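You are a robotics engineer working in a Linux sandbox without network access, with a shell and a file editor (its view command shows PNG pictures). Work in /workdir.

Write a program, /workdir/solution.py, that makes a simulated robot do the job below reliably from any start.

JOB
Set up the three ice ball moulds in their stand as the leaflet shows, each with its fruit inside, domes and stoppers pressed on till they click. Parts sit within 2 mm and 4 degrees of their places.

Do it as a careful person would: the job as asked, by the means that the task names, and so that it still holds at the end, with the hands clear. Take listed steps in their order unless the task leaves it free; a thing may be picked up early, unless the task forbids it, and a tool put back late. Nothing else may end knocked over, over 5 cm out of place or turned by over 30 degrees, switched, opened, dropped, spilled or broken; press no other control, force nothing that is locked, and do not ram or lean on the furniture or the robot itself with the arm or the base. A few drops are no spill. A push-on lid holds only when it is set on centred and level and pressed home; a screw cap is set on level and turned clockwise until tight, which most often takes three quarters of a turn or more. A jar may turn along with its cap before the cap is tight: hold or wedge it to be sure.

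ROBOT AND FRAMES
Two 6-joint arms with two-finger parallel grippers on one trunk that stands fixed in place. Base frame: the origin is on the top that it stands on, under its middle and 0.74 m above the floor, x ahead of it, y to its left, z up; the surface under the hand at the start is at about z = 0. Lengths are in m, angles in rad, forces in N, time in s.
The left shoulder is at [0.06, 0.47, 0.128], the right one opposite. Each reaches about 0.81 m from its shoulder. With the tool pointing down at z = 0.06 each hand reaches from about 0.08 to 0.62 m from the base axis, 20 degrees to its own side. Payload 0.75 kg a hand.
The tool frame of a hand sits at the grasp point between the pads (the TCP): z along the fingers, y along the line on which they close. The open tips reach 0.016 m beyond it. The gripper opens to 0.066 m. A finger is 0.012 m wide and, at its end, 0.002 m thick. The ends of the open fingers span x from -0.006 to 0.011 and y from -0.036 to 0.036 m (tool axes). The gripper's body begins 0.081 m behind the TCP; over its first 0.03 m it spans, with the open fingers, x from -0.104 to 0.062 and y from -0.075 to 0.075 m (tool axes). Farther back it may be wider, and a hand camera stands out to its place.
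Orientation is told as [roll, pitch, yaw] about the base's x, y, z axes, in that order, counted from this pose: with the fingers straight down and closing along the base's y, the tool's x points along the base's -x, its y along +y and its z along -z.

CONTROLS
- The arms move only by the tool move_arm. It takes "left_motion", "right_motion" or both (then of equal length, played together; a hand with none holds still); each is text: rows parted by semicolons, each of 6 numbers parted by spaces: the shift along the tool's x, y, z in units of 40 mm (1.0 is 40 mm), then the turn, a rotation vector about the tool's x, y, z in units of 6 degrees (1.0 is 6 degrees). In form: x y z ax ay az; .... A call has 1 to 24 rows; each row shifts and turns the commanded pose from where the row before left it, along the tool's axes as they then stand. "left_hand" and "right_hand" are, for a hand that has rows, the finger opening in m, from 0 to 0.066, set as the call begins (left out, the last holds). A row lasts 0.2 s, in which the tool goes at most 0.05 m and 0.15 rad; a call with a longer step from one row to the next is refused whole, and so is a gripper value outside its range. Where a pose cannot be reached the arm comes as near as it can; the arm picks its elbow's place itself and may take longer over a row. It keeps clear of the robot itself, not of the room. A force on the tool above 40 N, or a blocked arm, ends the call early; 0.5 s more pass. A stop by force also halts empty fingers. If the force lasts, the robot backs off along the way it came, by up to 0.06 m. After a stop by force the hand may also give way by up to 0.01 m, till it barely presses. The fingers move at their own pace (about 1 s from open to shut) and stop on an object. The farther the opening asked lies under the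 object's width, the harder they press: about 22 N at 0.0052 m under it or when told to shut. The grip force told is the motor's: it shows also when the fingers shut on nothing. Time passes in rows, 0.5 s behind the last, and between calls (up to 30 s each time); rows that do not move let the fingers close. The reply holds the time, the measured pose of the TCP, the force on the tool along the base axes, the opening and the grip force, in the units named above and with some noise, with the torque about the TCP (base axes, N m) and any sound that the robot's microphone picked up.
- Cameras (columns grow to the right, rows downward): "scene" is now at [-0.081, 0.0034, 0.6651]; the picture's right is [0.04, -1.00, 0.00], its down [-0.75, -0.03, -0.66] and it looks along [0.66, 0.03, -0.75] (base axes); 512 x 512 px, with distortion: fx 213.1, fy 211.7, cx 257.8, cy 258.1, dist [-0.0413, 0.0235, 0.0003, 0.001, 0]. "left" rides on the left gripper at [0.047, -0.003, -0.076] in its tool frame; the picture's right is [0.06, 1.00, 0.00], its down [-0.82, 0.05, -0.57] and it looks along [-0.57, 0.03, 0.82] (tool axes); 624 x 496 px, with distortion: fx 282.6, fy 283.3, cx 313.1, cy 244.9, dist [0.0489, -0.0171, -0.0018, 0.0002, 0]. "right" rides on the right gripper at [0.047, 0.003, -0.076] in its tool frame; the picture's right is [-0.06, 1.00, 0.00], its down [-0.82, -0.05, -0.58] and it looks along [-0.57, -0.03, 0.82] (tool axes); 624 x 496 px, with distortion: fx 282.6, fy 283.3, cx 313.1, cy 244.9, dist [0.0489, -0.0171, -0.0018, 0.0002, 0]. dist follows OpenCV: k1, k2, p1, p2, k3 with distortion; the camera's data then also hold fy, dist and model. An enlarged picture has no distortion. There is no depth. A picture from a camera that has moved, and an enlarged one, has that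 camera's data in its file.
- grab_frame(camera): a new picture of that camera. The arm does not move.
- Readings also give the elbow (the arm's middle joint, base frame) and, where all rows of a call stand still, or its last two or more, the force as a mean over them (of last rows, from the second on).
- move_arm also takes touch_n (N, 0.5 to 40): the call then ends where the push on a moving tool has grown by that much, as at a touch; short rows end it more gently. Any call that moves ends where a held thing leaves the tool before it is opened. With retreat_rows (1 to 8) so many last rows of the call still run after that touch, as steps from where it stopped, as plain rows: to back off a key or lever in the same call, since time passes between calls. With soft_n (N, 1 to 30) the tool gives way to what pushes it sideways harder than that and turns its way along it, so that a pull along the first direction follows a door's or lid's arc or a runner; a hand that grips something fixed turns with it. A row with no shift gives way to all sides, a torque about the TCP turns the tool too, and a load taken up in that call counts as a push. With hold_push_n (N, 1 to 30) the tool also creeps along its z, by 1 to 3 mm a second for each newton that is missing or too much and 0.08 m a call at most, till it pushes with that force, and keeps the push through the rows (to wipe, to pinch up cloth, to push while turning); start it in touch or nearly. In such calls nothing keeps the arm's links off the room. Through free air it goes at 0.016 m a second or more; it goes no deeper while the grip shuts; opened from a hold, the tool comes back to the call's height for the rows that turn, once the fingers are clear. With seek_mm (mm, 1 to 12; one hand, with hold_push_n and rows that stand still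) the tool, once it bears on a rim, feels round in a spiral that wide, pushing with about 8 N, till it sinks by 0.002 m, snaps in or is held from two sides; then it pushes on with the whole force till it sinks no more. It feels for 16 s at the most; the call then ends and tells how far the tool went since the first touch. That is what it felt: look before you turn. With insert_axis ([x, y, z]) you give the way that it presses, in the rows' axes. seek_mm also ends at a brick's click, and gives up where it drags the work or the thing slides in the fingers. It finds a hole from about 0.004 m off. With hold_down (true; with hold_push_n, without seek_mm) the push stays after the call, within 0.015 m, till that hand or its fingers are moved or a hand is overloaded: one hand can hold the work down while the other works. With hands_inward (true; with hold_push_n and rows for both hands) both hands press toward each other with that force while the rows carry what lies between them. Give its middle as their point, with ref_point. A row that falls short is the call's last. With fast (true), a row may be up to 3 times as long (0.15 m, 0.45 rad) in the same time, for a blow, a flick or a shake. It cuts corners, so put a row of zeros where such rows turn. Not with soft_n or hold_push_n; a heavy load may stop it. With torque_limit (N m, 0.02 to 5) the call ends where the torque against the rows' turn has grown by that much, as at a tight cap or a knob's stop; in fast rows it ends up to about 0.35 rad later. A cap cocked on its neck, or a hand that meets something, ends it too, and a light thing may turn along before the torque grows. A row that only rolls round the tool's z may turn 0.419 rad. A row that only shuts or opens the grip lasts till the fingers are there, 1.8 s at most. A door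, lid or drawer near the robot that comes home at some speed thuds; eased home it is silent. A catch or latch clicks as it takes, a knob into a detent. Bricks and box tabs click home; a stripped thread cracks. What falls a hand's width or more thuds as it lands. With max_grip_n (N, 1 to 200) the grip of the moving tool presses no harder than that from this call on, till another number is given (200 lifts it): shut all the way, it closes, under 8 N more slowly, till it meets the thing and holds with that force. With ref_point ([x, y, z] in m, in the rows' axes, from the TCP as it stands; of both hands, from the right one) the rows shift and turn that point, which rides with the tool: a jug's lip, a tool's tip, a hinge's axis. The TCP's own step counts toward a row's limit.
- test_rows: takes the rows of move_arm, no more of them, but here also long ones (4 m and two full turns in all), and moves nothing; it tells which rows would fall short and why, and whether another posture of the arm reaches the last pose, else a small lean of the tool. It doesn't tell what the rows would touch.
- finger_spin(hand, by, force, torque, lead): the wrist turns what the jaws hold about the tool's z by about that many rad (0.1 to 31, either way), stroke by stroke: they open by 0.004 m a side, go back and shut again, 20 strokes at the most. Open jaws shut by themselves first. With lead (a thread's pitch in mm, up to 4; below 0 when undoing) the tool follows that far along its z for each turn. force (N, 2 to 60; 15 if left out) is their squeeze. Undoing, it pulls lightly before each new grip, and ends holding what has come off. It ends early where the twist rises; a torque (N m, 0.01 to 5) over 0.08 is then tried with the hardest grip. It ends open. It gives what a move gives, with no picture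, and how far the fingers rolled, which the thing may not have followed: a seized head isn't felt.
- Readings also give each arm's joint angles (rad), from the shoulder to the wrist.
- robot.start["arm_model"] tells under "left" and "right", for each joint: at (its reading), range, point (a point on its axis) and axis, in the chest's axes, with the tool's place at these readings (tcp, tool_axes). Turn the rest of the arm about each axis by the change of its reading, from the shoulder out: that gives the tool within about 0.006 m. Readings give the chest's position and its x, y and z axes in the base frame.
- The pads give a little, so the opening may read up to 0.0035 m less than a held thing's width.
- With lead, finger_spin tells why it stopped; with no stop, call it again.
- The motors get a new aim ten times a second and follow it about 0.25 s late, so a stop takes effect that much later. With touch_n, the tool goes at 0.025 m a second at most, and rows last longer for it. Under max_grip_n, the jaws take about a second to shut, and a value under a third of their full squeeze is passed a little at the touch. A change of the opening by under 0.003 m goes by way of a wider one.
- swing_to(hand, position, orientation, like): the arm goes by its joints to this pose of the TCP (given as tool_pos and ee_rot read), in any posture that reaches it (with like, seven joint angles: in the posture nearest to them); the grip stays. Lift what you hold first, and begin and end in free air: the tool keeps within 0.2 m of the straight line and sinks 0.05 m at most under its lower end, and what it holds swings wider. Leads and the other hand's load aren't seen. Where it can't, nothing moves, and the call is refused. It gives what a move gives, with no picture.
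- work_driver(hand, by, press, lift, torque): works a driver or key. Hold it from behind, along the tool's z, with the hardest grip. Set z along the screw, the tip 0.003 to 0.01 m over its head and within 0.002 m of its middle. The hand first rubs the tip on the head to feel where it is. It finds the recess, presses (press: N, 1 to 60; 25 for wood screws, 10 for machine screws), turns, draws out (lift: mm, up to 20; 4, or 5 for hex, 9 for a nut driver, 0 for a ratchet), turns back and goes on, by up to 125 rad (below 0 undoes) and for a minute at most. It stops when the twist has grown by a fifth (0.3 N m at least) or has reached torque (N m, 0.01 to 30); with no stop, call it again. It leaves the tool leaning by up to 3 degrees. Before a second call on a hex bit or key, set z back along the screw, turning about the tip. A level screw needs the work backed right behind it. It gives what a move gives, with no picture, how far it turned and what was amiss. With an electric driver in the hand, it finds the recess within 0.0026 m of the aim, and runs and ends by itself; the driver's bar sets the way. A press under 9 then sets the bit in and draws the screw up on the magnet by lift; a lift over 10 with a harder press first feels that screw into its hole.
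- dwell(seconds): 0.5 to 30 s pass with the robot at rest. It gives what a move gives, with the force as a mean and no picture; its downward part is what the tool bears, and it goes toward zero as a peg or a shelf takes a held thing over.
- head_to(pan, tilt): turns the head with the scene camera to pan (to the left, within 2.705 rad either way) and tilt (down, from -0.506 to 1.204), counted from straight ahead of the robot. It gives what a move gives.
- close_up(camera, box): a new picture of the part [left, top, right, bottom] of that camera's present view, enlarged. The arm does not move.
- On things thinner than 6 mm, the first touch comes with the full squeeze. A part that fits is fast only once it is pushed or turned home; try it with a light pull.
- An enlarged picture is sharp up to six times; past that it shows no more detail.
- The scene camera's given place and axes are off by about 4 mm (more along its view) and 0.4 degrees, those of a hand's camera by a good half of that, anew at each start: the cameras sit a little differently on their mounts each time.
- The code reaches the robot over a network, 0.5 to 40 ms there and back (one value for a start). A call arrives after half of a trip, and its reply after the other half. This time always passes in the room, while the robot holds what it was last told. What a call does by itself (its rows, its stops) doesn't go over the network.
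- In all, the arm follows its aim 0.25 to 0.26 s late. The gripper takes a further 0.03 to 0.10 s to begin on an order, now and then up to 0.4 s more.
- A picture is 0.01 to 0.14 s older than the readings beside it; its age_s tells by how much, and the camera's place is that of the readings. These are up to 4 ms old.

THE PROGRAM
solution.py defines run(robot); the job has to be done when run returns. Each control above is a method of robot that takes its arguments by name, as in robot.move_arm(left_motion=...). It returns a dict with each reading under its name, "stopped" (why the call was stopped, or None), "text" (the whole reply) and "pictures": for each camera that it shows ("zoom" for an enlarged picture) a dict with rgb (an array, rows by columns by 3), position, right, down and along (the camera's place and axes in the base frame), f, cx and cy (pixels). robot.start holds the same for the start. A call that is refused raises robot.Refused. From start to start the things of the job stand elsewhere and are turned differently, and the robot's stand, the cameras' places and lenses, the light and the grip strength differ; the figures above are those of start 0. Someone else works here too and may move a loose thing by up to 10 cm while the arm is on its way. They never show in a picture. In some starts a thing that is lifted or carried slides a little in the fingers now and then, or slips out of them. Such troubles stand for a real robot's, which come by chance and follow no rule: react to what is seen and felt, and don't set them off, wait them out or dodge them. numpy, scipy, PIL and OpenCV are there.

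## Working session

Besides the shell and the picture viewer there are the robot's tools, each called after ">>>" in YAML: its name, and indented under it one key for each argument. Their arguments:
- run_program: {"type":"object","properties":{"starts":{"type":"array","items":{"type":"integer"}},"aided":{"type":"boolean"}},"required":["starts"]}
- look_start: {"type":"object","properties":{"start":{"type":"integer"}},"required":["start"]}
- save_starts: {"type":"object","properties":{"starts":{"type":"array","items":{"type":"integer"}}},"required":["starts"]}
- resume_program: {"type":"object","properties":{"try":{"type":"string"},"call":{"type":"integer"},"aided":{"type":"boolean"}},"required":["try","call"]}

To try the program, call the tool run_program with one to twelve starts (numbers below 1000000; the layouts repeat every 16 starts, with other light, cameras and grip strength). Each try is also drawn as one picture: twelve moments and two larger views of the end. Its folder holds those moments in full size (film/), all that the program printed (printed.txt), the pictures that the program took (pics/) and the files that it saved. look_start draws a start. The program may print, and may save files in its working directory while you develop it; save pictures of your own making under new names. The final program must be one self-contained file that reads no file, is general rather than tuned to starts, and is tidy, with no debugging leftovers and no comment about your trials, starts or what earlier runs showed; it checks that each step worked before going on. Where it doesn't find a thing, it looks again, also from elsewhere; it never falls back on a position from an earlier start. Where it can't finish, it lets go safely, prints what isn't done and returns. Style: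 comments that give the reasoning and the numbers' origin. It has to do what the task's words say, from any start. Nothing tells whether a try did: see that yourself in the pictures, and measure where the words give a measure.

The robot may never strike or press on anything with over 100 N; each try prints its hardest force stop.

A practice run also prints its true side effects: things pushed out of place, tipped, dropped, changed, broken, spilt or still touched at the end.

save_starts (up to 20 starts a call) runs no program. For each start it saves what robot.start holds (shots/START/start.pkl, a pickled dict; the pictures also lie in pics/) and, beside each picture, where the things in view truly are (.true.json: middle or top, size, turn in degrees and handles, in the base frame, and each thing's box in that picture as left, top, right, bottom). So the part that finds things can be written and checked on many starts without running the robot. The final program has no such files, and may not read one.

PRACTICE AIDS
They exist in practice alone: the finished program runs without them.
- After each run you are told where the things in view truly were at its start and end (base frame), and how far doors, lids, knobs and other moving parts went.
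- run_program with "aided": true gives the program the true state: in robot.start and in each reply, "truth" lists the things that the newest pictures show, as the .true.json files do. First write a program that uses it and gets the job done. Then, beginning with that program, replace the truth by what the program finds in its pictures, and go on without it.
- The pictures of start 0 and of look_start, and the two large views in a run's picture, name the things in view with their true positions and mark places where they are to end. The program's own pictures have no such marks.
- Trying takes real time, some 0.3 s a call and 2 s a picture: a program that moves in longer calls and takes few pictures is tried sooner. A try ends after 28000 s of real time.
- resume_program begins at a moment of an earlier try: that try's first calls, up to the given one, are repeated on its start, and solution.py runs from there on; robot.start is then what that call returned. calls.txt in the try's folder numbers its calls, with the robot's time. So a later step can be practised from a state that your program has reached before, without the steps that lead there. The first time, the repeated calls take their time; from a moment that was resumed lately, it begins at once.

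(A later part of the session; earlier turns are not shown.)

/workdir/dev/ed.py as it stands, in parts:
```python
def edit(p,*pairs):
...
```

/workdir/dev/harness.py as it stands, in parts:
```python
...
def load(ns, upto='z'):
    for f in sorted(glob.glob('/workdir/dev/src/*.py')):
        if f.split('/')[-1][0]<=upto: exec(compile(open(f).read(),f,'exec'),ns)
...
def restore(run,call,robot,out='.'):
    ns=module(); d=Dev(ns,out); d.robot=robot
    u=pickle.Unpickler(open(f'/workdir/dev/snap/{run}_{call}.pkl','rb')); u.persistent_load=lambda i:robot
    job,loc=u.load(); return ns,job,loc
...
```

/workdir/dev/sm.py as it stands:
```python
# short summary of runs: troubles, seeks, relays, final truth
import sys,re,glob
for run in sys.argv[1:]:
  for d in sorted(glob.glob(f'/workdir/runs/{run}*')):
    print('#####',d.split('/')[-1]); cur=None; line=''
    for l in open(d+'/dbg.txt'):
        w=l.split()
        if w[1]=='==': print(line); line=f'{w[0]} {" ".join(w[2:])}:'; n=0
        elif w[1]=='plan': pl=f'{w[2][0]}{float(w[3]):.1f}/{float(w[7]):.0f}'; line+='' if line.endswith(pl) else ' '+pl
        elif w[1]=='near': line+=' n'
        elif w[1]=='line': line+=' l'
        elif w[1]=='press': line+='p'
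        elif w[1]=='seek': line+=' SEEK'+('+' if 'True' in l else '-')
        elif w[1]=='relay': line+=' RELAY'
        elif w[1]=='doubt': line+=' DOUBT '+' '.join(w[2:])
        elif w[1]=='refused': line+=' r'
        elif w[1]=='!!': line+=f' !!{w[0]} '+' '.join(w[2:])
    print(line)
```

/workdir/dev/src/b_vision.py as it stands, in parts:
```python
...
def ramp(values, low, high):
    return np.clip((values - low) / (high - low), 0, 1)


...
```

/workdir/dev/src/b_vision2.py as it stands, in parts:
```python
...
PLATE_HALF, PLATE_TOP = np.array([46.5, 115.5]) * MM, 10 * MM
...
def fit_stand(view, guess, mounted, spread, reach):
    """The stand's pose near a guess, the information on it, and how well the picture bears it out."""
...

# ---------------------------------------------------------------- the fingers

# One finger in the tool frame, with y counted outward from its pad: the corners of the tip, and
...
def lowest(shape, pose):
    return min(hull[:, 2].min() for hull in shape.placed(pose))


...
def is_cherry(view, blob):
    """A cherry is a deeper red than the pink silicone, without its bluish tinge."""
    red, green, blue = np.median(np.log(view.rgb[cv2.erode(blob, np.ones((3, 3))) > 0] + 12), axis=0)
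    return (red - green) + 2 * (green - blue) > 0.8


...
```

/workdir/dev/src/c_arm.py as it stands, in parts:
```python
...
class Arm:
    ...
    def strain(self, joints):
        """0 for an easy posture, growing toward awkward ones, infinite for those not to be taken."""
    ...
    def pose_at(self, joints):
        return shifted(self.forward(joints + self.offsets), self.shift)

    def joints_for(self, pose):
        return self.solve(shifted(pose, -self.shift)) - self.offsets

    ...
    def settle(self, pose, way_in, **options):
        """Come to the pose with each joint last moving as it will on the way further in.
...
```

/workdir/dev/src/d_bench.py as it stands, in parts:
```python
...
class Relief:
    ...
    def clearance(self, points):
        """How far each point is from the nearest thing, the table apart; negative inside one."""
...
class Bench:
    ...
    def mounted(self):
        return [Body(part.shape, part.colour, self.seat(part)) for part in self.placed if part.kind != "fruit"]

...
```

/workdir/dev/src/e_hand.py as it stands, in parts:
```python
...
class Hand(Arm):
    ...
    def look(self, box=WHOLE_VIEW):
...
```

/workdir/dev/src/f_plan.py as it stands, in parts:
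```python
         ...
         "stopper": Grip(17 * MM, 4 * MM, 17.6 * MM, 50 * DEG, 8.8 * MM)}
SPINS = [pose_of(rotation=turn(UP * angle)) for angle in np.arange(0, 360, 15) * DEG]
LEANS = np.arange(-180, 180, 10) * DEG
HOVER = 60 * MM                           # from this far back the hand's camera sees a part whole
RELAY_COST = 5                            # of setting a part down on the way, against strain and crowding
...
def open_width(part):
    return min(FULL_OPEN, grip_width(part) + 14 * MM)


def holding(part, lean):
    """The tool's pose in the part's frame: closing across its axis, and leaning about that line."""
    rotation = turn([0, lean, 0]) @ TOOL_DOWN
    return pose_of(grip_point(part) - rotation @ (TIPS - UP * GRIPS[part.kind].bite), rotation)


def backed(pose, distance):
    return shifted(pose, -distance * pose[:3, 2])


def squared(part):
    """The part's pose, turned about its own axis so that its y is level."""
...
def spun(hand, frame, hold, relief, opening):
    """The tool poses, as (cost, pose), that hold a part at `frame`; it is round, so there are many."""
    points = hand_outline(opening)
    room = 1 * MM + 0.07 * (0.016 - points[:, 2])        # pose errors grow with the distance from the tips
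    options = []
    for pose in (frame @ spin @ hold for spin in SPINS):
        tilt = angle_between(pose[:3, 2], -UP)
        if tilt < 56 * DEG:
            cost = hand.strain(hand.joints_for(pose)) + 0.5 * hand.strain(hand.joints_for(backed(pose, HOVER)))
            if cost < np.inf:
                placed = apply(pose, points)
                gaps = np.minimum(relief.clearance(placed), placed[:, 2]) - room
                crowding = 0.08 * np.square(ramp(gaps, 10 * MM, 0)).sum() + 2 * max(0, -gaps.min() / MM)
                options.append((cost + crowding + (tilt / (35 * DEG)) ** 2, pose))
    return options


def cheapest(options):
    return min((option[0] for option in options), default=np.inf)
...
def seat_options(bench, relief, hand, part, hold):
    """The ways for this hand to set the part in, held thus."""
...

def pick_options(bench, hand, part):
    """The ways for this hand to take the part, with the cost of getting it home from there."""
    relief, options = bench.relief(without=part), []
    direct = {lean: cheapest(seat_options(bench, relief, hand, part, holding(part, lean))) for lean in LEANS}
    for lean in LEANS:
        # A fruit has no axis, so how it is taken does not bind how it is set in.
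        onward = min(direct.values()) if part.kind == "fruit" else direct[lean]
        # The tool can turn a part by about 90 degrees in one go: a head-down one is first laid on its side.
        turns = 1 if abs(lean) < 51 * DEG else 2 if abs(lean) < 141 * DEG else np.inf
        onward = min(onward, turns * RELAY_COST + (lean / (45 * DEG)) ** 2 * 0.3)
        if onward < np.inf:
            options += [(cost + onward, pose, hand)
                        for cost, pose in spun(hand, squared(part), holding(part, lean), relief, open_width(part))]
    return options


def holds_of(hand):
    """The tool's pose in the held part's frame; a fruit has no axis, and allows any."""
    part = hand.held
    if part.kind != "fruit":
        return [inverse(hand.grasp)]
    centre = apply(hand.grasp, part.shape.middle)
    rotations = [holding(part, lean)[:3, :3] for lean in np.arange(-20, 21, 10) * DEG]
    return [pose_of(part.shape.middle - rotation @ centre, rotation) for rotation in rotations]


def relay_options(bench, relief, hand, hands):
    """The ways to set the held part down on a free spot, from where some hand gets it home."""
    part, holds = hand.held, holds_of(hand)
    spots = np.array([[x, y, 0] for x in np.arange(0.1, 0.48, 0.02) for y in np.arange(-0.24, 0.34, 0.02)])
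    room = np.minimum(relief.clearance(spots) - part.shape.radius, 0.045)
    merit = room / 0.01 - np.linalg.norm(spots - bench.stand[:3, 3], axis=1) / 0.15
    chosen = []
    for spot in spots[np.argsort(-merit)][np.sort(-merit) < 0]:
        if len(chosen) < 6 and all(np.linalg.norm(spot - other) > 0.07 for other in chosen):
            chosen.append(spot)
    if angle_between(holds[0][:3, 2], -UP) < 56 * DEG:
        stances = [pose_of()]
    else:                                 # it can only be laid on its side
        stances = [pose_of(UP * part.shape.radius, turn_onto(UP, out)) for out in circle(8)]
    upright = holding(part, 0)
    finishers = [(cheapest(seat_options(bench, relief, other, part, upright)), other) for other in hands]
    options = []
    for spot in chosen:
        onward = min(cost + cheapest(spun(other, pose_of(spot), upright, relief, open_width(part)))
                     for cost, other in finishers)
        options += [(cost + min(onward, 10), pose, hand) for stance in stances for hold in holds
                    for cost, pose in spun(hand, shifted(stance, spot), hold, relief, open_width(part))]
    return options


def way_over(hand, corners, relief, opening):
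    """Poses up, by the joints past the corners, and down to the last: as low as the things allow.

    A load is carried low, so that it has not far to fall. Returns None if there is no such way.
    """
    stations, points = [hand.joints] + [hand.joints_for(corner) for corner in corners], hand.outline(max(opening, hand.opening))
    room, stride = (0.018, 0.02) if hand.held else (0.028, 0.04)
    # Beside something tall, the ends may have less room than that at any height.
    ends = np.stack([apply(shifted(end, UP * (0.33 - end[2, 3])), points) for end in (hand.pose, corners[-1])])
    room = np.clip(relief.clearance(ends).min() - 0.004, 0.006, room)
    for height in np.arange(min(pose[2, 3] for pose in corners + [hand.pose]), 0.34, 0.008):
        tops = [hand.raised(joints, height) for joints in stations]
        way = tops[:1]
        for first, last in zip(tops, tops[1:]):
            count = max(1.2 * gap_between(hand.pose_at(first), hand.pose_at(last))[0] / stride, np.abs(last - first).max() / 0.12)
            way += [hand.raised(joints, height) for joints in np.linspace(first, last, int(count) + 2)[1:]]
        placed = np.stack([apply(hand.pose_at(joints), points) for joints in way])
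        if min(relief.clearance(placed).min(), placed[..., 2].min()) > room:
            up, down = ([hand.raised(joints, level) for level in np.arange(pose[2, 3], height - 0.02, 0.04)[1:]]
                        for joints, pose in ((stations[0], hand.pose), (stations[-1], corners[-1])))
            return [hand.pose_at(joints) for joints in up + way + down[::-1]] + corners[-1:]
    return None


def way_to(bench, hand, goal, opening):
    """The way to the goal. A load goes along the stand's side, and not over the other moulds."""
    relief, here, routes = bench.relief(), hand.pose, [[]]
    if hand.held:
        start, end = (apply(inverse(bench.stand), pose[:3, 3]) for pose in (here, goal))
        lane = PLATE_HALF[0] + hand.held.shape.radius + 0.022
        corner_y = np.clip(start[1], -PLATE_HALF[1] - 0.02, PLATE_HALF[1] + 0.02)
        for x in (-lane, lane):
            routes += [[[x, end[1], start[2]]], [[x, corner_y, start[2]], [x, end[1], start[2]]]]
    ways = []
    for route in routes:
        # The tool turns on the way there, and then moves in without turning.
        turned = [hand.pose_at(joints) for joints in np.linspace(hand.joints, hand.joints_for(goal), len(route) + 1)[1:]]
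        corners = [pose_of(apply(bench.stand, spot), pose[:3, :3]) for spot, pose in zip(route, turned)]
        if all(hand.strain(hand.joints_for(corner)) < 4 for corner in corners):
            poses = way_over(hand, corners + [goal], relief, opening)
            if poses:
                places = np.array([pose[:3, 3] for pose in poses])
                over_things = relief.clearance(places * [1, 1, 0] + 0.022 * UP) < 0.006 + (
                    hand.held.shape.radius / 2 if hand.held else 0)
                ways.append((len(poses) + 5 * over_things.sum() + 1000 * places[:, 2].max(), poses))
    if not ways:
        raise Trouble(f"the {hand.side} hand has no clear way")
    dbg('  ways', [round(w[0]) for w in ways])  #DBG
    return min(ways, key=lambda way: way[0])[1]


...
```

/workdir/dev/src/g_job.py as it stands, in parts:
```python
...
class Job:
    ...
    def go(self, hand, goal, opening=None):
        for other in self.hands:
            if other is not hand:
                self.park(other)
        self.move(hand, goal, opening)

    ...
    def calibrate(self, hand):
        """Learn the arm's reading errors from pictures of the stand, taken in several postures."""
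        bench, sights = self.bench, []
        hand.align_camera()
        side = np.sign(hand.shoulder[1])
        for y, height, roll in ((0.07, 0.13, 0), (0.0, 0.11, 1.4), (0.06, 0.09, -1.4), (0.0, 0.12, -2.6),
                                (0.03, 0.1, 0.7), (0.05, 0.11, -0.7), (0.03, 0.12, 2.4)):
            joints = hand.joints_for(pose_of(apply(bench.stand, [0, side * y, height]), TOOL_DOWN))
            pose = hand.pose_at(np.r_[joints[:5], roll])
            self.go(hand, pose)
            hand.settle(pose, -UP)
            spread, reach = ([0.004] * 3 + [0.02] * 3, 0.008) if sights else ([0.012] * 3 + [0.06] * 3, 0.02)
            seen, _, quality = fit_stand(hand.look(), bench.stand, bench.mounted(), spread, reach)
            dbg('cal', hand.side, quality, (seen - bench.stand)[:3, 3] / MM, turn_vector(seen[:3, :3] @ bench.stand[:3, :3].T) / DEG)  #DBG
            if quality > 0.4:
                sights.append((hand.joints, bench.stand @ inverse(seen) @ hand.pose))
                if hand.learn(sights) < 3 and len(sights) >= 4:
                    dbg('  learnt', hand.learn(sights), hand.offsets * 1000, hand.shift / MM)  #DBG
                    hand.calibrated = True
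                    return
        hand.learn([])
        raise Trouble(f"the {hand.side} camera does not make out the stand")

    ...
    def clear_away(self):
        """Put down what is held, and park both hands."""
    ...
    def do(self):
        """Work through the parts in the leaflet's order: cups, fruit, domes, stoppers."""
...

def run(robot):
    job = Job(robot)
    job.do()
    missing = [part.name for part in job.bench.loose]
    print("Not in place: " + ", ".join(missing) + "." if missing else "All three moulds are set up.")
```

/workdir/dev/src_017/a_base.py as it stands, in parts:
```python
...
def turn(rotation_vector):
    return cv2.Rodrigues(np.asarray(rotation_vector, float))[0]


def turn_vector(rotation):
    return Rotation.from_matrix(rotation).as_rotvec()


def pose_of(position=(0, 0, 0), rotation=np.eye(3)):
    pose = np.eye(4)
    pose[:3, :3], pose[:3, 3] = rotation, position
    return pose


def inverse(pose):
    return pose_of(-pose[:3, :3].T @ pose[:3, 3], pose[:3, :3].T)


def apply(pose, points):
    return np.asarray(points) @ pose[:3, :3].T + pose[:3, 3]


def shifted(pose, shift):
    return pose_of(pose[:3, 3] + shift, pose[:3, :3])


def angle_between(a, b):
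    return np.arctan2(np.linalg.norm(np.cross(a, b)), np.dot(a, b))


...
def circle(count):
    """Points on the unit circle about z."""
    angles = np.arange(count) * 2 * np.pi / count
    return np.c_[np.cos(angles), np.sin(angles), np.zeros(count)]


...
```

View /tmp/rp/dbg/009.jpg

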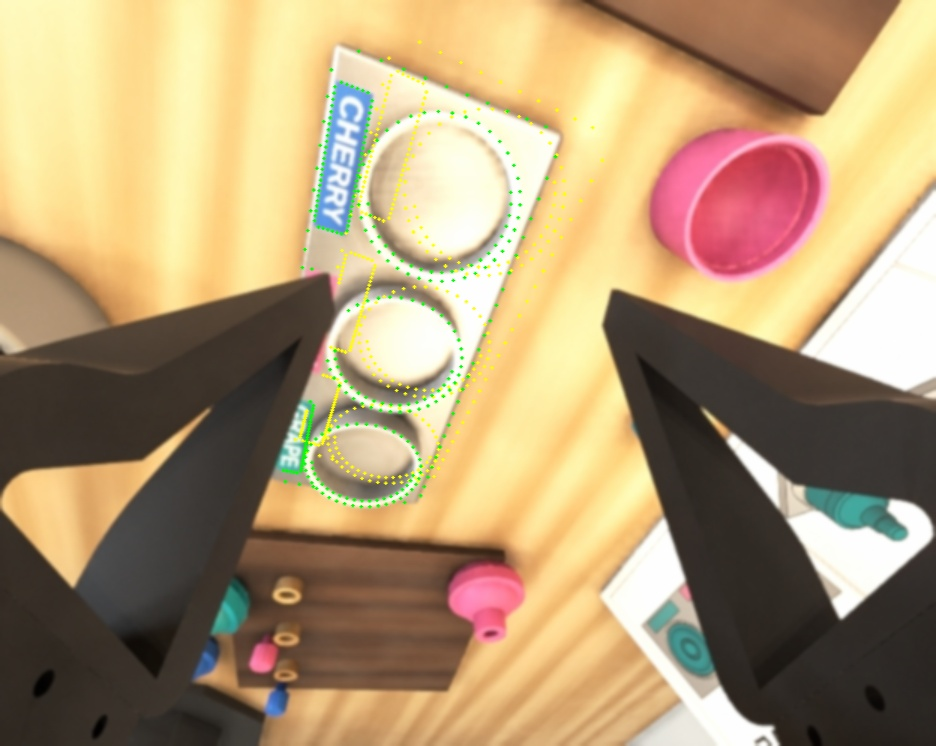

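```bash
cd /workdir/dev && python3 -W error::RuntimeWarning harness.py 024_start7 304 2>&1 | tail -14; python3 - <<'E'
import json,glob
for s in range(16):
    f=glob.glob(f'/workdir/shots/{s}/pics/*scene*.true.json')[0]
    T=json.load(open(f))
    if s==0: print(str(T)[:600])
    T=T if isinstance(T,list) else T.get('things',T)
    print(s,[(t['name'].split()[-1],[round(v,2) for v in t['centre'][:2]],round(t['tilt'])) for t in T if t.get('tilt',0)>5 and 'leaflet' not in t['name'] and any(k in t['name'] for k in ('cup','dome','stopper'))], [t['centre'][:2] for t in T if 'stand' in t['name']])
E
```

```text
                    overwrite_input=overwrite_input)
    r = func(a, **kwargs)
    rout = mean(part[indexer], axis=axis, out=out)
    return _methods._mean(a, axis=axis, dtype=dtype,
           ~~~~~~~~~~~~~~^^^^^^^^^^^^^^^^^^^^^^^^^^^
                          out=out, **kwargs)
                          ^^^^^^^^^^^^^^^^^^
    warnings.warn("Mean of empty slice.", RuntimeWarning, stacklevel=2)
    ~~~~~~~~~~~~~^^^^^^^^^^^^^^^^^^^^^^^^^^^^^^^^^^^^^^^^^^^^^^^^^^^^^^
RuntimeWarning: Mean of empty slice.
{'time_s': 0.0, 'things': [{'name': 'mould cup', 'centre': [0.421, 0.399, 0.029], 'size': [0.057, 0.057, 0.036], 'yaw': -146.0, 'tilt': 0, 'foot_top_z': [0.011, 0.047], 'box': [151, 259, 169, 275]}, {'name': 'cherry', 'centre': [0.178, 0.232, 0.011], 'size': [0.022, 0.022, 0.022], 'yaw': -111.0, 'tilt': 0, 'foot_top_z': [0.0, 0.022], 'box': [184, 329, 192, 336]}, {'name': 'mould cup', 'centre': [0.245, 0.399, 0.026], 'size': [0.057, 0.057, 0.036], 'yaw': -146.0, 'tilt': 21, 'foot_top_z': [-0.005, 0.057], 'box': [132, 299, 154, 318]}, {'name': 'melon ball', 'centre': [0.306, 0.237, 0.023], 'siz
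0 [('cup', [0.24, 0.4], 21), ('dome', [0.21, -0.31], 17)] [[0.28, 0.05]]
1 [] [[0.28, 0.05]]
2 [('cup', [0.21, 0.28], 18), ('stopper', [0.42, -0.28], 90)] [[0.28, 0.05]]
3 [] [[0.23, 0.05]]
4 [('cup', [0.19, 0.37], 23), ('dome', [0.43, -0.36], 14), ('dome', [0.2, -0.31], 23), ('dome', [0.21, -0.16], 27)] [[0.28, 0.05]]
5 [('cup', [0.21, 0.25], 13), ('dome', [0.4, -0.36], 23)] [[0.28, 0.05]]
6 [('dome', [0.1, -0.19], 23)] [[0.18, 0.05]]
7 [('cup', [0.23, 0.45], 14), ('stopper', [0.45, -0.12], 90)] [[0.28, 0.05]]
8 [('dome', [0.21, -0.25], 20), ('stopper', [0.42, -0.12], 180)] [[0.28, 0.05]]
9 [('cup', [0.2, 0.41], 14), ('dome', [0.35, -0.36], 20), ('dome', [0.17, -0.34], 15), ('dome', [0.17, -0.16], 17)] [[0.28, 0.05]]
10 [('cup', [0.4, 0.34], 13)] [[0.23, 0.05]]
11 [('cup', [0.24, 0.44], 20), ('dome', [0.38, -0.33], 16)] [[0.23, 0.05]]
12 [('dome', [0.2, -0.37], 14), ('stopper', [0.34, -0.39], 90)] [[0.28, 0.05]]
13 [('cup', [0.48, 0.32], 13), ('stopper', [0.41, -0.22], 90)] [[0.28, 0.05]]
14 [('dome', [0.4, -0.33], 25), ('dome', [0.23, -0.22], 27)] [[0.28, 0.05]]
15 [] [[0.28, 0.05]]
```

```bash
cd /workdir/dev && cat ed.py && python3 - <<'E'
from ed import edit
edit('b_vision2.py',
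('''    red, green, blue = np.median(np.log(view.rgb[cv2.erode(blob, np.ones((3, 3))) > 0] + 12), axis=0)
''','''    core = cv2.erode(blob, np.ones((3, 3)))
    red, green, blue = np.median(np.log(view.rgb[(core if core.any() else blob) > 0] + 12), axis=0)
'''),
('''# ---------------------------------------------------------------- the fingers
''','''def fit_stand_widely(view, guess, mounted):
    """The stand's pose, and the fit's quality, where the camera may be some degrees and centimetres off."""
    fits = []
    for shift in np.vstack([np.zeros(3), 0.018 * circle(6), 0.036 * circle(10)]):
        pose, _, _ = fit_stand(view, shifted(guess, shift), mounted, [0.012] * 3 + [0.06] * 3, 0.018)
        pose, _, quality = fit_stand(view, pose, mounted, [0.006] * 3 + [0.03] * 3, 0.005)
        fits.append((pose, quality))
        if quality > 0.55:
            break
    return max(fits, key=lambda fit: fit[1])


# ---------------------------------------------------------------- the fingers
'''))
edit('f_plan.py',
('''SPINS = [pose_of(rotation=turn(UP * angle)) for angle in np.arange(0, 360, 15) * DEG]
''','''SPINS = np.array([pose_of(rotation=turn(UP * angle)) for angle in np.arange(0, 360, 15) * DEG])
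MOST_TILT = 56 * DEG                      # of the tool; beyond it the gripper's body comes down on the table
TIPPED = 110 * DEG                        # a part let go this far from upright falls on its side, not its head
'''),
(('''    for pose in (frame @ spin @ hold for spin in SPINS):''','''    return options


def cheapest'''),'''    poses = frame @ SPINS @ hold
    for pose in poses[poses[:, 2, 2] < -np.cos(MOST_TILT)]:
        cost = hand.strain(hand.joints_for(pose)) + 0.5 * hand.strain(hand.joints_for(backed(pose, HOVER)))
        if cost < np.inf:
            placed = apply(pose, points)
            gaps = np.minimum(relief.clearance(placed), placed[:, 2]) - room
            crowding = 0.08 * np.square(ramp(gaps, 10 * MM, 0)).sum() + 2 * max(0, -gaps.min() / MM)
            options.append((cost + crowding + (angle_between(pose[:3, 2], -UP) / (35 * DEG)) ** 2, pose))
'''),
(('''def pick_options(''','''def holds_of('''),'''def onward_costs(bench, relief, hand, part):
    """For each lean of a grasp, the cost of getting the part home: at once, or setting it down on the way."""
    costs = {lean: cheapest(seat_options(bench, relief, hand, part, holding(part, lean))) for lean in LEANS}
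    if part.kind == "fruit":              # it has no axis, so how it is taken does not bind how it is set in
        costs = dict.fromkeys(LEANS, min(costs.values()))
    for lean in LEANS:
        # With a small lean it can be stood upright; with a large one only laid on its side.
        relays, tilt = (1, abs(lean)) if abs(lean) < MOST_TILT else (2, max(0, abs(lean) - TIPPED))
        if tilt < MOST_TILT:
            costs[lean] = min(costs[lean], relays * RELAY_COST + (tilt / (35 * DEG)) ** 2)
    return costs


def grasp_options(hand, part, frame, relief, onward):
    """The ways for this hand to take the part at `frame`, with the cost of getting it home from there."""
    return [(cost + onward[lean], pose, hand) for lean in onward if onward[lean] < np.inf
            for cost, pose in spun(hand, frame, holding(part, lean), relief, open_width(part))]


def pick_options(bench, hand, part):
    relief = bench.relief(without=part)
    return grasp_options(hand, part, squared(part), relief, onward_costs(bench, relief, hand, part))


'''),
(('''def relay_options(''','''def way_over('''),'''def free_spots(bench, relief, part):
    """Ten places on the table, some way apart, with room around them and not far from the stand."""
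    spots = np.array([[x, y, 0] for x in np.arange(0.1, 0.48, 0.02) for y in np.arange(-0.24, 0.34, 0.02)])
    room = np.minimum(relief.clearance(spots) - part.shape.radius, 0.045)
    merit = room / 0.01 - np.linalg.norm(spots - bench.stand[:3, 3], axis=1) / 0.15
    chosen = []
    for spot in spots[np.argsort(-merit)][np.sort(-merit) < 0]:
        if len(chosen) < 10 and all(np.linalg.norm(spot - other) > 0.055 for other in chosen):
            chosen.append(spot)
    return chosen


def resting(part, spot, tilt, azimuth):
    """The part's pose with its middle over the spot, tilted thus and touching the table."""
    rotation = turn(UP * azimuth) @ turn([0, tilt, 0])
    pose = pose_of(spot - rotation @ part.shape.middle, rotation)
    return shifted(pose, -UP * lowest(part.shape, pose))


def relay_options(bench, relief, hand, hands):
    """The ways to set the held part down on a free spot, with the cost of getting it home from there."""
    part, holds = hand.held, holds_of(hand)
    onward = {other: onward_costs(bench, relief, other, part) for other in hands}
    # Next time it is to be taken so that it can be set in or at least stood upright.
    onward = {other: {lean: cost for lean, cost in costs.items() if abs(lean) < MOST_TILT} for other, costs in onward.items()}
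    stances = [(0, 0, 0)]                 # the tilt at which it is let go, that at which it rests, and its heading
    if angle_between(holds[0][:3, 2], -UP) > 35 * DEG:
        stances += [(tilt, 90 * DEG, azimuth) for tilt in (90 * DEG, TIPPED) for azimuth in np.arange(0, 360, 30) * DEG]
    options = []
    for spot, (tilt, rest, azimuth) in itertools.product(free_spots(bench, relief, part), stances):
        ways = [way for hold in holds for way in spun(hand, resting(part, spot, tilt, azimuth), hold, relief, open_width(part))]
        if cheapest(ways) < min(cheapest(options), 15):
            then = min(cheapest(grasp_options(other, part, resting(part, spot, rest, azimuth), relief, onward[other]))
                       for other in hands)
            options += [(cost + min(then, 15) + 0.5 * (tilt != rest), pose, hand) for cost, pose in ways]
    return options


'''),
(('''    relief, here, routes = bench.relief(), hand.pose, [[]]''','''        if all(hand.strain('''),'''    relief, here, routes = bench.relief(), hand.pose, [[]]      # each corner with the share of the turn made by then
    start, end = (apply(inverse(bench.stand), pose[:3, 3]) for pose in (here, goal))
    if hand.held:
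        lane = PLATE_HALF[0] + hand.held.shape.radius + 0.022
        corner_y = np.clip(start[1], -PLATE_HALF[1] - 0.02, PLATE_HALF[1] + 0.02)
        for x in (-lane, lane):
            routes += [[([x, end[1], start[2]], 1)], [([x, corner_y, start[2]], 0.5), ([x, end[1], start[2]], 1)]]
    # Where nothing else serves, the hand goes and turns midway between the mast and the leaflet.
    detours = [[([x - bench.stand[0, 3], spot[1], spot[2]], share) for spot, share in ((start, 0), (end, 1))] for x in (0.26, 0.31)]
    ways = []
    for route in routes + detours:
        if ways and route is detours[0]:
            break
        turned = [hand.pose_at(hand.joints + share * (hand.joints_for(goal) - hand.joints)) for _, share in route]
        corners = [pose_of(apply(bench.stand, spot), pose[:3, :3]) for (spot, _), pose in zip(route, turned)]
'''))
edit('g_job.py',
(('''        for y, height, roll in ((0.07''','''                sights.append('''),'''        x = max(0, 0.21 - bench.stand[0, 3])      # the gripper's body has to pass the mast
        for y, height, roll in ((0.07, 0.13, 0), (0.0, 0.11, 1.4), (0.06, 0.09, -1.4), (0.0, 0.12, -2.6),
                                (0.03, 0.1, 0.7), (0.05, 0.11, -0.7), (0.03, 0.12, 2.4), (0.0, 0.14, -2.0)):
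            joints = hand.joints_for(pose_of(apply(bench.stand, [x, side * y, height]), TOOL_DOWN))
            pose = hand.pose_at(np.r_[joints[:5], roll])
            try:
                self.go(hand, pose)
                hand.settle(pose, -UP)
            except Trouble as trouble:  #DBG
                dbg('cal skip', trouble)  #DBG
                continue  #DBG
            except Trouble:
                continue
            seen, quality = fit_stand_widely(hand.look(), bench.stand, bench.mounted())
            dbg('cal', hand.side, quality, (seen - bench.stand)[:3, 3] / MM, turn_vector(seen[:3, :3] @ bench.stand[:3, :3].T) / DEG)  #DBG
            if quality > 0.4:
'''))
E
sed -n '/^def spun/,/^def cheapest/p' src/f_plan.py; sed -n '/^def way_to/,/^def viewpoints/p' src/f_plan.py; sed -n '/def calibrate/,/finding a part/p' src/g_job.py
```

```text
def edit(p,*pairs):
    p='/workdir/dev/src/'+p; s=open(p).read()
    for a,b in pairs:
        if isinstance(a,tuple):
            i=s.index(a[0]); j=s.index(a[1],i) if a[1] else len(s); s=s[:i]+b+s[j:]
        else:
            assert a in s,a; s=s.replace(a,b)
    open(p,'w').write(s)
def spun(hand, frame, hold, relief, opening):
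    """The tool poses, as (cost, pose), that hold a part at `frame`; it is round, so there are many."""
    points = hand_outline(opening)
    room = 1 * MM + 0.07 * (0.016 - points[:, 2])        # pose errors grow with the distance from the tips
    options = []
    poses = frame @ SPINS @ hold
    for pose in poses[poses[:, 2, 2] < -np.cos(MOST_TILT)]:
        cost = hand.strain(hand.joints_for(pose)) + 0.5 * hand.strain(hand.joints_for(backed(pose, HOVER)))
        if cost < np.inf:
            placed = apply(pose, points)
            gaps = np.minimum(relief.clearance(placed), placed[:, 2]) - room
            crowding = 0.08 * np.square(ramp(gaps, 10 * MM, 0)).sum() + 2 * max(0, -gaps.min() / MM)
            options.append((cost + crowding + (angle_between(pose[:3, 2], -UP) / (35 * DEG)) ** 2, pose))
    return options


def cheapest(options):
def way_to(bench, hand, goal, opening):
    """The way to the goal. A load goes along the stand's side, and not over the other moulds."""
    relief, here, routes = bench.relief(), hand.pose, [[]]      # each corner with the share of the turn made by then
    start, end = (apply(inverse(bench.stand), pose[:3, 3]) for pose in (here, goal))
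    if hand.held:
        lane = PLATE_HALF[0] + hand.held.shape.radius + 0.022
        corner_y = np.clip(start[1], -PLATE_HALF[1] - 0.02, PLATE_HALF[1] + 0.02)
        for x in (-lane, lane):
            routes += [[([x, end[1], start[2]], 1)], [([x, corner_y, start[2]], 0.5), ([x, end[1], start[2]], 1)]]
    # Where nothing else serves, the hand goes and turns midway between the mast and the leaflet.
    detours = [[([x - bench.stand[0, 3], spot[1], spot[2]], share) for spot, share in ((start, 0), (end, 1))] for x in (0.26, 0.31)]
    ways = []
    for route in routes + detours:
        if ways and route is detours[0]:
            break
        turned = [hand.pose_at(hand.joints + share * (hand.joints_for(goal) - hand.joints)) for _, share in route]
        corners = [pose_of(apply(bench.stand, spot), pose[:3, :3]) for (spot, _), pose in zip(route, turned)]
        if all(hand.strain(hand.joints_for(corner)) < 4 for corner in corners):
            poses = way_over(hand, corners + [goal], relief, opening)
            if poses:
                places = np.array([pose[:3, 3] for pose in poses])
                over_things = relief.clearance(places * [1, 1, 0] + 0.022 * UP) < 0.006 + (
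                    hand.held.shape.radius / 2 if hand.held else 0)
                ways.append((len(poses) + 5 * over_things.sum() + 1000 * places[:, 2].max(), poses))
    if not ways:
        raise Trouble(f"the {hand.side} hand has no clear way")
    dbg('  ways', [round(w[0]) for w in ways])  #DBG
    return min(ways, key=lambda way: way[0])[1]


def viewpoints(hand, relief, point, distance):
    def calibrate(self, hand):
        """Learn the arm's reading errors from pictures of the stand, taken in several postures."""
        bench, sights = self.bench, []
        hand.align_camera()
        side = np.sign(hand.shoulder[1])
        x = max(0, 0.21 - bench.stand[0, 3])      # the gripper's body has to pass the mast
        for y, height, roll in ((0.07, 0.13, 0), (0.0, 0.11, 1.4), (0.06, 0.09, -1.4), (0.0, 0.12, -2.6),
                                (0.03, 0.1, 0.7), (0.05, 0.11, -0.7), (0.03, 0.12, 2.4), (0.0, 0.14, -2.0)):
            joints = hand.joints_for(pose_of(apply(bench.stand, [x, side * y, height]), TOOL_DOWN))
            pose = hand.pose_at(np.r_[joints[:5], roll])
            try:
                self.go(hand, pose)
                hand.settle(pose, -UP)
            except Trouble as trouble:  #DBG
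                dbg('cal skip', trouble)  #DBG
                continue  #DBG
            except Trouble:
                continue
            seen, quality = fit_stand_widely(hand.look(), bench.stand, bench.mounted())
            dbg('cal', hand.side, quality, (seen - bench.stand)[:3, 3] / MM, turn_vector(seen[:3, :3] @ bench.stand[:3, :3].T) / DEG)  #DBG
            if quality > 0.4:
                sights.append((hand.joints, bench.stand @ inverse(seen) @ hand.pose))
                if hand.learn(sights) < 3 and len(sights) >= 4:
                    dbg('  learnt', hand.learn(sights), hand.offsets * 1000, hand.shift / MM)  #DBG
                    hand.calibrated = True
                    return
        hand.learn([])
        raise Trouble(f"the {hand.side} camera does not make out the stand")

    # -- finding a part
```

```bash
cd /workdir/dev && python3 - <<'E'
from ed import edit
edit('f_plan.py',
('''    detours = [[([x - bench.stand[0, 3], spot[1], spot[2]], share) for spot, share in ((start, 0), (end, 1))] for x in (0.26, 0.31)]
''','''    detours = [[(apply(inverse(bench.stand), [x, *pose[1:3, 3]]), share) for share, pose in enumerate((here, goal))]
               for x in (0.26, 0.31)]
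'''))
edit('g_job.py',
(('''def run(robot):''',None),'''def run(robot):
    job = Job(robot)
    try:
        job.do()
    finally:
        try:
            job.clear_away()
        except (Trouble, robot.Refused) as trouble:
            print(f"The hands are not parked: {trouble}.")
        missing = [part.name for part in job.bench.loose]
        print("Not in place: " + ", ".join(missing) + "." if missing else "All three moulds are set up.")
'''))
E
cat > x5.py <<'E'
import harness, numpy as np, sys, time
class R:
    class Refused(Exception): pass
    log=[0]
ns,job,loc=harness.restore(sys.argv[1],int(sys.argv[2]),R,'/tmp/rp'); globals().update(ns); ns['dbg']=print
hand=[h for h in job.hands if h.held][0]; bench=job.bench
t=time.time(); o=relay_options(bench,bench.relief(),hand,job.hands); print(time.time()-t,len(o))
for c,p,h in sorted(o,key=lambda o:o[0])[:8]:
    q=p@hand.grasp; print(round(c,1),q[:3,3].round(3),q[:3,2].round(2),round(angle_between(p[:3,2],-UP)/DEG),hand.joints_for(p).round(2))
E
python3 x5.py 024_start7 344; python3 harness.py 024_start8 341 2>&1 | tail -1; python3 x5.py 024_start8 341
```

```text
1.5200021266937256 508
5.7 [0.14  0.171 0.009] [-0. -1. -0.] 10 [-1.39  0.26  1.99  0.12  1.05  0.18]
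5.7 [0.19  0.126 0.009] [-0.87 -0.5  -0.  ] 10 [-1.4   0.3   1.92  0.28  0.96  1.13]
5.8 [ 0.4   -0.012  0.009] [ 0.  1. -0.] 10 [-0.93  0.79  1.05 -0.04  1.14 -2.43]
5.8 [0.4   0.131 0.009] [-0. -1. -0.] 10 [-0.89  0.7   1.22  0.19  1.33  0.67]
5.8 [0.152 0.16  0.009] [-1.  0. -0.] 10 [-1.5   0.12  2.19  0.32  0.8   1.5 ]
5.9 [0.4   0.108 0.009] [ 0.  1. -0.] 10 [-0.77  0.49  1.59 -0.08  0.92 -2.22]
6.1 [0.134 0.15  0.009] [ 0.5   0.87 -0.  ] 10 [-1.25  0.06  2.28 -0.13  0.68 -2.12]
6.1 [0.19  0.054 0.009] [-0.87  0.5  -0.  ] 10 [-1.4   0.34  1.85  0.25  0.81  2.18]
0.7023873329162598 139
7.8 [0.155 0.171 0.015] [ 0.47  0.81 -0.34] 30 [ 1.45  0.87  0.97 -0.21  0.86 -2.59]
14.8 [0.155 0.171 0.015] [ 0.47  0.81 -0.34] 32 [ 1.4   0.82  1.09  0.03  0.69 -2.6 ]
15.3 [0.155 0.171 0.015] [ 0.47  0.81 -0.34] 32 [ 1.51  0.94  0.85 -0.4   1.02 -2.64]
15.8 [ 0.375 -0.089  0.015] [ 0.47  0.81 -0.34] 30 [0.8  0.39 1.86 0.37 0.42 2.65]
15.9 [ 0.16  -0.049  0.015] [-0.   -0.94 -0.34] 30 [ 1.35  0.73  1.24 -0.03  1.71 -0.2 ]
16.0 [ 0.165 -0.009  0.015] [-0.47  0.81 -0.34] 32 [1.2  0.34 1.96 0.79 0.47 1.5 ]
16.1 [0.16  0.109 0.015] [ 0.    0.94 -0.34] 30 [1.33 0.64 1.42 0.27 0.61 2.77]
16.4 [ 0.16  -0.011  0.015] [ 0.    0.94 -0.34] 30 [1.26 0.32 1.98 0.49 0.39 2.49]
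```

>>> run_program:
  starts: [6,7,8]
  aided: true

```text
start 6: the program ran to its end; ended at 778 s after 528 calls; force stops 0; side effects: none; picture: runs/025_start6/film.png
truly, at the start (base frame, m): mould cup middle [0.27, 0.475, 0.018], turned -90.0 degrees; cherry middle [0.088, 0.199, 0.011], turned 27.0 degrees; mould cup middle [0.305, 0.164, 0.018], turned -16.0 degrees; melon ball middle [0.245, 0.4, 0.023], turned -127.0 degrees; mould cup middle [0.098, 0.337, 0.018], turned -37.0 degrees; green grape middle [0.27, 0.352, 0.021], turned -174.0 degrees; mould dome middle [0.085, -0.293, 0.021], turned 154.0 degrees; mould stopper middle [0.17, -0.33, 0.023], turned -96.0 degrees; mould dome middle [0.3, -0.133, 0.032], turned 44.0 degrees; mould stopper middle [0.152, -0.249, 0.023], turned -26.0 degrees; mould dome middle [0.103, -0.188, 0.028], turned 158.0 degrees; mould stopper middle [0.342, 0.04, 0.012], turned 125.0 degrees; ice mould stand middle [0.18, 0.05, 0.012], turned -90.0 degrees; ice ball moulds leaflet middle [0.504, 0.067, 0.133], turned -89.0 degrees; dome board middle [0.22, -0.226, 0.01], turned -84.0 degrees; fruit board middle [0.228, 0.318, 0.007], turned -90.0 degrees
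truly, at the end (base frame, m): mould cup middle [0.186, 0.126, 0.028], turned 179.0 degrees; mould cup middle [0.185, 0.05, 0.028], turned -18.0 degrees; mould cup middle [0.185, -0.025, 0.028], turned -23.0 degrees; green grape middle [0.185, -0.027, 0.026], turned 139.0 degrees; mould dome middle [0.186, 0.126, 0.06], turned 51.0 degrees; mould stopper middle [0.186, 0.126, 0.083], turned -142.0 degrees; mould dome middle [0.185, 0.05, 0.06], turned 70.0 degrees; mould stopper middle [0.185, 0.05, 0.083], turned -90.0 degrees; mould dome middle [0.185, -0.025, 0.06], turned 59.0 degrees; mould stopper middle [0.185, -0.025, 0.083], turned 156.0 degrees; fruit board middle [0.229, 0.318, 0.007], turned -91.0 degrees; dome board middle [0.22, -0.226, 0.01], turned -84.0 degrees; checked tea towel middle [0.167, 0.699, 0.019], its own corners [[0.254, 0.665, 0.01], [0.18, 0.741, 0.001], [0.074, 0.782, 0.001], [0.184, 0.634, 0.042]], 20% lying open; ice ball moulds leaflet middle [0.504, 0.067, 0.133], turned -89.0 degrees
Looking again: the blue dome slipped out of the fingers.
Looking again: the blue stopper slipped out of the fingers.
Looking again: the pink stopper does not go in.
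All three moulds are set up.

start 7: the program ran to its end; ended at 596 s after 465 calls; force stops 0; side effects: none; picture: runs/025_start7/film.png
truly, at the start (base frame, m): mould cup middle [0.339, 0.295, 0.029], turned -151.0 degrees; cherry middle [0.256, 0.328, 0.022], turned 8.0 degrees; mould cup middle [0.4, 0.067, 0.018], turned 42.0 degrees; melon ball middle [0.178, 0.299, 0.012], turned 101.0 degrees; mould cup middle [0.233, 0.449, 0.024], turned 145.0 degrees; green grape middle [0.331, 0.472, 0.01], turned -83.0 degrees; mould dome middle [0.411, -0.364, 0.021], turned 95.0 degrees; mould stopper middle [0.446, -0.123, 0.009], turned -86.0 degrees; mould dome middle [0.456, -0.279, 0.021], turned 162.0 degrees; mould stopper middle [0.356, -0.367, 0.012], turned -33.0 degrees; mould dome middle [0.341, -0.261, 0.032], turned 41.0 degrees; mould stopper middle [0.189, -0.03, 0.012], turned 32.0 degrees; dome board middle [0.325, -0.218, 0.01], turned -90.0 degrees; ice mould stand middle [0.28, 0.05, 0.012], turned -90.0 degrees; fruit board middle [0.319, 0.311, 0.007], turned -93.0 degrees; ice ball moulds leaflet middle [0.583, 0.022, 0.133], turned -85.0 degrees
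truly, at the end (base frame, m): mould cup middle [0.285, 0.126, 0.028], turned -89.0 degrees; cherry middle [0.286, 0.126, 0.027], turned -7.0 degrees; mould cup middle [0.285, 0.051, 0.028], turned 56.0 degrees; mould cup middle [0.285, -0.025, 0.028], turned -18.0 degrees; green grape middle [0.285, -0.024, 0.026], turned -159.0 degrees; mould dome middle [0.285, 0.126, 0.06], turned -155.0 degrees; mould stopper middle [0.285, 0.126, 0.083], turned 120.0 degrees; mould dome middle [0.285, 0.051, 0.06], turned -169.0 degrees; mould stopper middle [0.285, 0.051, 0.083], turned 11.0 degrees; mould dome middle [0.285, -0.025, 0.06], turned 55.0 degrees; mould stopper middle [0.285, -0.025, 0.083], turned 15.0 degrees; fruit board middle [0.319, 0.311, 0.007], turned -93.0 degrees; dome board middle [0.325, -0.218, 0.01], turned -90.0 degrees; checked tea towel middle [0.267, 0.7, 0.019], its own corners [[0.354, 0.665, 0.01], [0.28, 0.741, 0.001], [0.174, 0.782, 0.001], [0.284, 0.634, 0.042]], 20% lying open; cocktail napkin middle [0.105, 0.698, 0.015], its own corners [[0.082, 0.72, 0.004], [0.071, 0.82, 0.001], [0.094, 0.636, 0.033], [0.187, 0.652, 0.001]], 32% lying open; ice mould stand middle [0.28, 0.05, 0.012], turned -90.0 degrees
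Looking again: the blue cup slipped out of the fingers.
Looking again: the pink cup slipped out of the fingers.
Looking again: the blue dome has moved.
All three moulds are set up.

start 8: the program ran to its end; ended at 543 s after 423 calls; force stops 0; side effects: none; picture: runs/025_start8/film.png
truly, at the start (base frame, m): mould cup middle [0.19, 0.362, 0.018], turned -66.0 degrees; cherry middle [0.437, 0.437, 0.011], turned -17.0 degrees; mould cup middle [0.421, 0.266, 0.029], turned 70.0 degrees; melon ball middle [0.198, 0.266, 0.012], turned 62.0 degrees; mould cup middle [0.27, 0.424, 0.029], turned -92.0 degrees; green grape middle [0.4, 0.074, 0.01], turned 167.0 degrees; mould dome middle [0.212, -0.252, 0.028], turned -14.0 degrees; mould stopper middle [0.175, 0.088, 0.012], turned 149.0 degrees; mould dome middle [0.396, -0.042, 0.021], turned -157.0 degrees; mould stopper middle [0.425, -0.116, 0.012], turned 14.0 degrees; mould dome middle [0.394, -0.32, 0.032], turned 68.0 degrees; mould stopper middle [0.428, 0.023, 0.012], turned 174.0 degrees; ice mould stand middle [0.28, 0.05, 0.012], turned -90.0 degrees; ice ball moulds leaflet middle [0.578, 0.034, 0.133], turned -90.0 degrees; dome board middle [0.332, -0.244, 0.01], turned -104.0 degrees; fruit board middle [0.325, 0.318, 0.007], turned -90.0 degrees
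truly, at the end (base frame, m): mould cup middle [0.285, 0.126, 0.028], turned -111.0 degrees; mould cup middle [0.285, 0.05, 0.028], turned 100.0 degrees; melon ball middle [0.286, 0.051, 0.028], turned 1.0 degrees; mould cup middle [0.286, -0.026, 0.028], turned 179.0 degrees; green grape middle [0.285, -0.026, 0.026], turned -178.0 degrees; mould dome middle [0.285, 0.126, 0.06], turned -119.0 degrees; mould stopper middle [0.285, 0.126, 0.083], turned 164.0 degrees; mould dome middle [0.285, 0.05, 0.06], turned -155.0 degrees; mould stopper middle [0.285, 0.05, 0.083], turned -43.0 degrees; mould dome middle [0.286, -0.026, 0.06], turned 113.0 degrees; mould stopper middle [0.428, 0.023, 0.012], turned 174.0 degrees; ice mould stand middle [0.28, 0.05, 0.012], turned -90.0 degrees; fruit board middle [0.325, 0.318, 0.007], turned -90.0 degrees; dome board middle [0.332, -0.244, 0.01], turned -104.0 degrees; ice ball moulds leaflet middle [0.578, 0.034, 0.133], turned -90.0 degrees; checked tea towel middle [0.267, 0.699, 0.019], its own corners [[0.354, 0.665, 0.01], [0.28, 0.741, 0.001], [0.174, 0.782, 0.001], [0.284, 0.634, 0.042]], 20% lying open
Looking again: the pink dome has moved.
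Looking again: there is nowhere to set the pink stopper down.
Looking again: there is nowhere to set the pink stopper down.
Looking again: the right hand has no clear way.
Looking again: the right hand has no clear way.
Looking again: the right hand has no clear way.
Looking again: the right hand has no clear way.
Looking again: the right hand has no clear way.
Looking again: the right hand has no clear way.
Looking again: the right hand has no clear way.
Looking again: the right hand has no clear way.
Looking again: the right hand has no clear way.
The hands are not parked: the right hand has no clear way.
Not in place: teal stopper.
```

```bash
cd /workdir && python3 dev/sm.py 025; sed -n '/== pink stopper/,$p' runs/025_start8/dbg.txt | head -90
```

```text
##### 025_start6

34 blue cup: l0.5/0 n l l lpppp
68 pink cup: l0.5/0 l0.6/0 n l lpp SEEK+
97 teal cup: r l0.6/0 n n l lpppp
129 cherry: l0.8/0 n l l
155 melon ball: l0.6/0 n l l l l
186 grape: l1.2/0 n n l l l
216 blue dome: r1.1/20 n !!229 the blue dome slipped out of the fingers
235 blue dome: r1.1/20 n n l l l lpp
269 pink dome: r0.2/10 n l l lppp
298 teal dome: r0.3/10 r0.4/10 n n l l lppp
331 blue stopper: r1.3/20 r r r1.8/20 r1.4/20 n n !!351 the blue stopper slipped out of the fingers
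358 blue stopper: r1.3/20 n l l l l lpppp
393 pink stopper: r0.7/10 n l l l l lpppp SEEK- SEEK- l lpppp SEEK- SEEK- l lpppp SEEK- SEEK- !!451 the pink stopper does not go in RELAY
465 pink stopper: l0.4/0 n n l lppp
495 teal stopper: l0.3/0 n l l l lpp SEEK+
##### 025_start7

34 blue cup: l0.5/0 n !!51 the blue cup slipped out of the fingers
57 blue cup: l0.7/10 l0.7/0 l lpppp
88 pink cup: l0.6/0 n !!98 the pink cup slipped out of the fingers
105 pink cup: l0.6/0 n l lpp SEEK+
134 teal cup: r r l0.8/10 n n l lpppp
167 cherry: l0.8/0 n l l l
195 melon ball: l0.6/0 n l l l
224 grape: l1.3/0 n l l
250 blue dome: r2.0/20 !!256 the blue dome has moved
260 blue dome: r2.0/20 n l lpp SEEK+
290 pink dome: r0.3/10 n l lppp
318 teal dome: r0.0/0 n l lppp
345 blue stopper: r11.4/90 r10.6/90 n RELAY
373 blue stopper: l6.1/50 l5.6/50 n n l lppp
406 pink stopper: r0.7/10 n l l lpppp
437 teal stopper: r0.3/0 n l lpppp
##### 025_start8

34 blue cup: l0.5/0 n l lpppp
65 pink cup: l0.6/0 n l lpppp
94 teal cup: l0.7/0 l0.8/0 n l lpppp
124 cherry: l0.8/0 n n l l
153 melon ball: l0.6/0 n l l l l l
185 grape: l1.3/0 n l l l l
214 blue dome: r1.4/30 n n l lppp
245 pink dome: r0.3/10 !!251 the pink dome has moved
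256 pink dome: l0.2/10 n n n n n l lppp
291 teal dome: r0.0/0 n l l lppp
320 blue stopper: l0.3/0 n l lppp
347 pink stopper: r15.2/160 r15.0/160 n n RELAY !!362 there is nowhere to set the pink stopper down RELAY
370 pink stopper: r15.5/160 r15.0/160 n RELAY !!383 there is nowhere to set the pink stopper down RELAY
391 pink stopper: r6.5/50 r5.4/50 n l l lpppp !!423 the right hand has no clear way !!423 the right hand has no clear way !!423 the right hand has no clear way !!423 the right hand has no clear way !!423 the right hand has no clear way !!423 the right hand has no clear way !!423 the right hand has no clear way !!423 the right hand has no clear way !!423 the right hand has no clear way
347 == pink stopper
348   ways (284)
350   sight ((1.24, pink stopper, -6, 179))
350   spot [0.28 -0.72 -0.07] 179.18
351  plan right 15.19 tilt 20.00 lean 160.00 [0.66 0.49 1.62 0.37 0.79 -0.84]
351   ways (157)
353   sight ((1.18, pink stopper, -3, 180))
353   spot [-0.49 -2.98 0.00] 179.99
354  plan right 15.02 tilt 20.00 lean 160.00 [0.65 0.49 1.63 0.37 0.79 -0.85]
356   near 0.75 [0.47 3.18 -1.41] miss [-2.79 0.38 1.88]
358   near 0.78 [0.42 -0.17 -0.30] miss [-0.90 1.43 -0.98]
359   down None [4.0 0.9 2.3] [-0.70 -0.60 0.50]
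360   width 16.50 17.60
362   held 0.60 0.74 [-0.63 -0.05 1.74] [-0.02 0.03 0.01]
362  seat inf None
362  relay None
362 !! there is nowhere to set the pink stopper down
362  relay None
365   ways (263)
370    hole -0.27
370    on seat 0.79 0.79
370    on seat 0.80 0.80
370 == pink stopper
371   ways (285)
373   sight ((1.26, pink stopper, -6, 179))
373   spot [0.69 -0.31 -0.00] 178.63
374  plan right 15.54 tilt 20.00 lean 160.00 [0.81 0.51 1.59 -0.20 0.79 0.72]
374   ways (189)
376   sight ((1.23, pink stopper, -1, 179))
376   spot [-0.81 0.10 0.00] 179.43
377  plan right 14.98 tilt 20.00 lean 160.00 [0.81 0.51 1.59 -0.20 0.79 0.73]
379   near 0.79 [0.19 0.54 -0.39] miss [-0.18 0.77 -1.48]
380   down None [-0.72 0.91 -0.23] [-2.70 -2.50 1.10]
381   width 16.30 17.60
383   held 0.52 0.62 [-0.89 -0.14 2.17] [-0.03 0.01 0.01]
383  seat inf None
383  relay None
383 !! there is nowhere to set the pink stopper down
383  relay None
386   ways (263)
391    hole -0.27
391    on seat 0.79 0.79
391    on seat 0.81 0.81
391 == pink stopper
392   ways (286)
395   sight ((1.17, pink stopper, -1, 86))
395   spot [0.43 -1.05 -0.14] 86.32
396  plan right 6.51 tilt 40.00 lean 50.00 [0.97 0.68 1.40 -0.71 1.17 1.85]
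396   ways (254)
399   sight ((1.20, pink stopper, 0, 83))
399   spot [-0.83 2.05 0.21] 82.56
400  plan right 5.39 tilt 40.00 lean 50.00 [0.97 0.69 1.38 -0.70 1.19 1.85]
402   near 0.80 [-0.27 0.39 -0.51] miss [-0.99 0.84 -2.37]
403   down None [0.11 0.44 -0.26] [0.30 0.00 1.30]
404   width 16.20 17.60
406   held 0.47 0.63 [-0.34 -0.01 1.48] [-0.00 0.01 -0.00]
407  seat 3.23 [1.43 0.68 1.21 -0.85 1.29 -1.41]
407   ways (190, 192, 187)
412   held 0.49 0.52 [-0.39 -0.02 0.78] [-0.00 0.01 -0.01]
412   line 0.56 [0.08 1.29 0.04] [0.10 0.37 0.04] miss [-1.90 0.03 -2.96] 0.33
414   held 0.52 0.54 [-0.23 0.00 0.39] [-0.00 0.00 -0.00]
414   line 0.58 [0.30 1.35 0.11] [0.25 0.45 0.09] miss [1.11 1.18 0.63] 0.26
416   held 0.48 0.50 [-0.15 -0.08 0.26] [-0.00 0.00 -0.00]
416   line 0.56 [1.03 1.53 1.02] [0.14 0.44 -0.12] miss [-0.19 -0.20 -3.15] 0.32
417    press 5.80 None [-0.9 -0.1 7.8] [0.50 -1.00 1.50] False
418    press 1.80 None [-0.6 0.0 5.4] [0.40 -0.10 2.90] False
419    press -2.20 None [-0.64 -0.35 1.03] [0.30 0.20 2.10] False
420    press -6.20 None [-0.41 -0.23 -1.39] [-1.2 -0.5 3.6] True
423    hole -0.03
423   seat? 0.63 [1.22 1.78 0.61] [0.0 3.5 0.0]
423 True
423 !! the right hand has no clear way
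423 !! the right hand has no clear way
423 !! the right hand has no clear way
423 !! the right hand has no clear way
423 !! the right hand has no clear way
423 !! the right hand has no clear way
423 !! the right hand has no clear way
423 !! the right hand has no clear way
423 !! the right hand has no clear way
```

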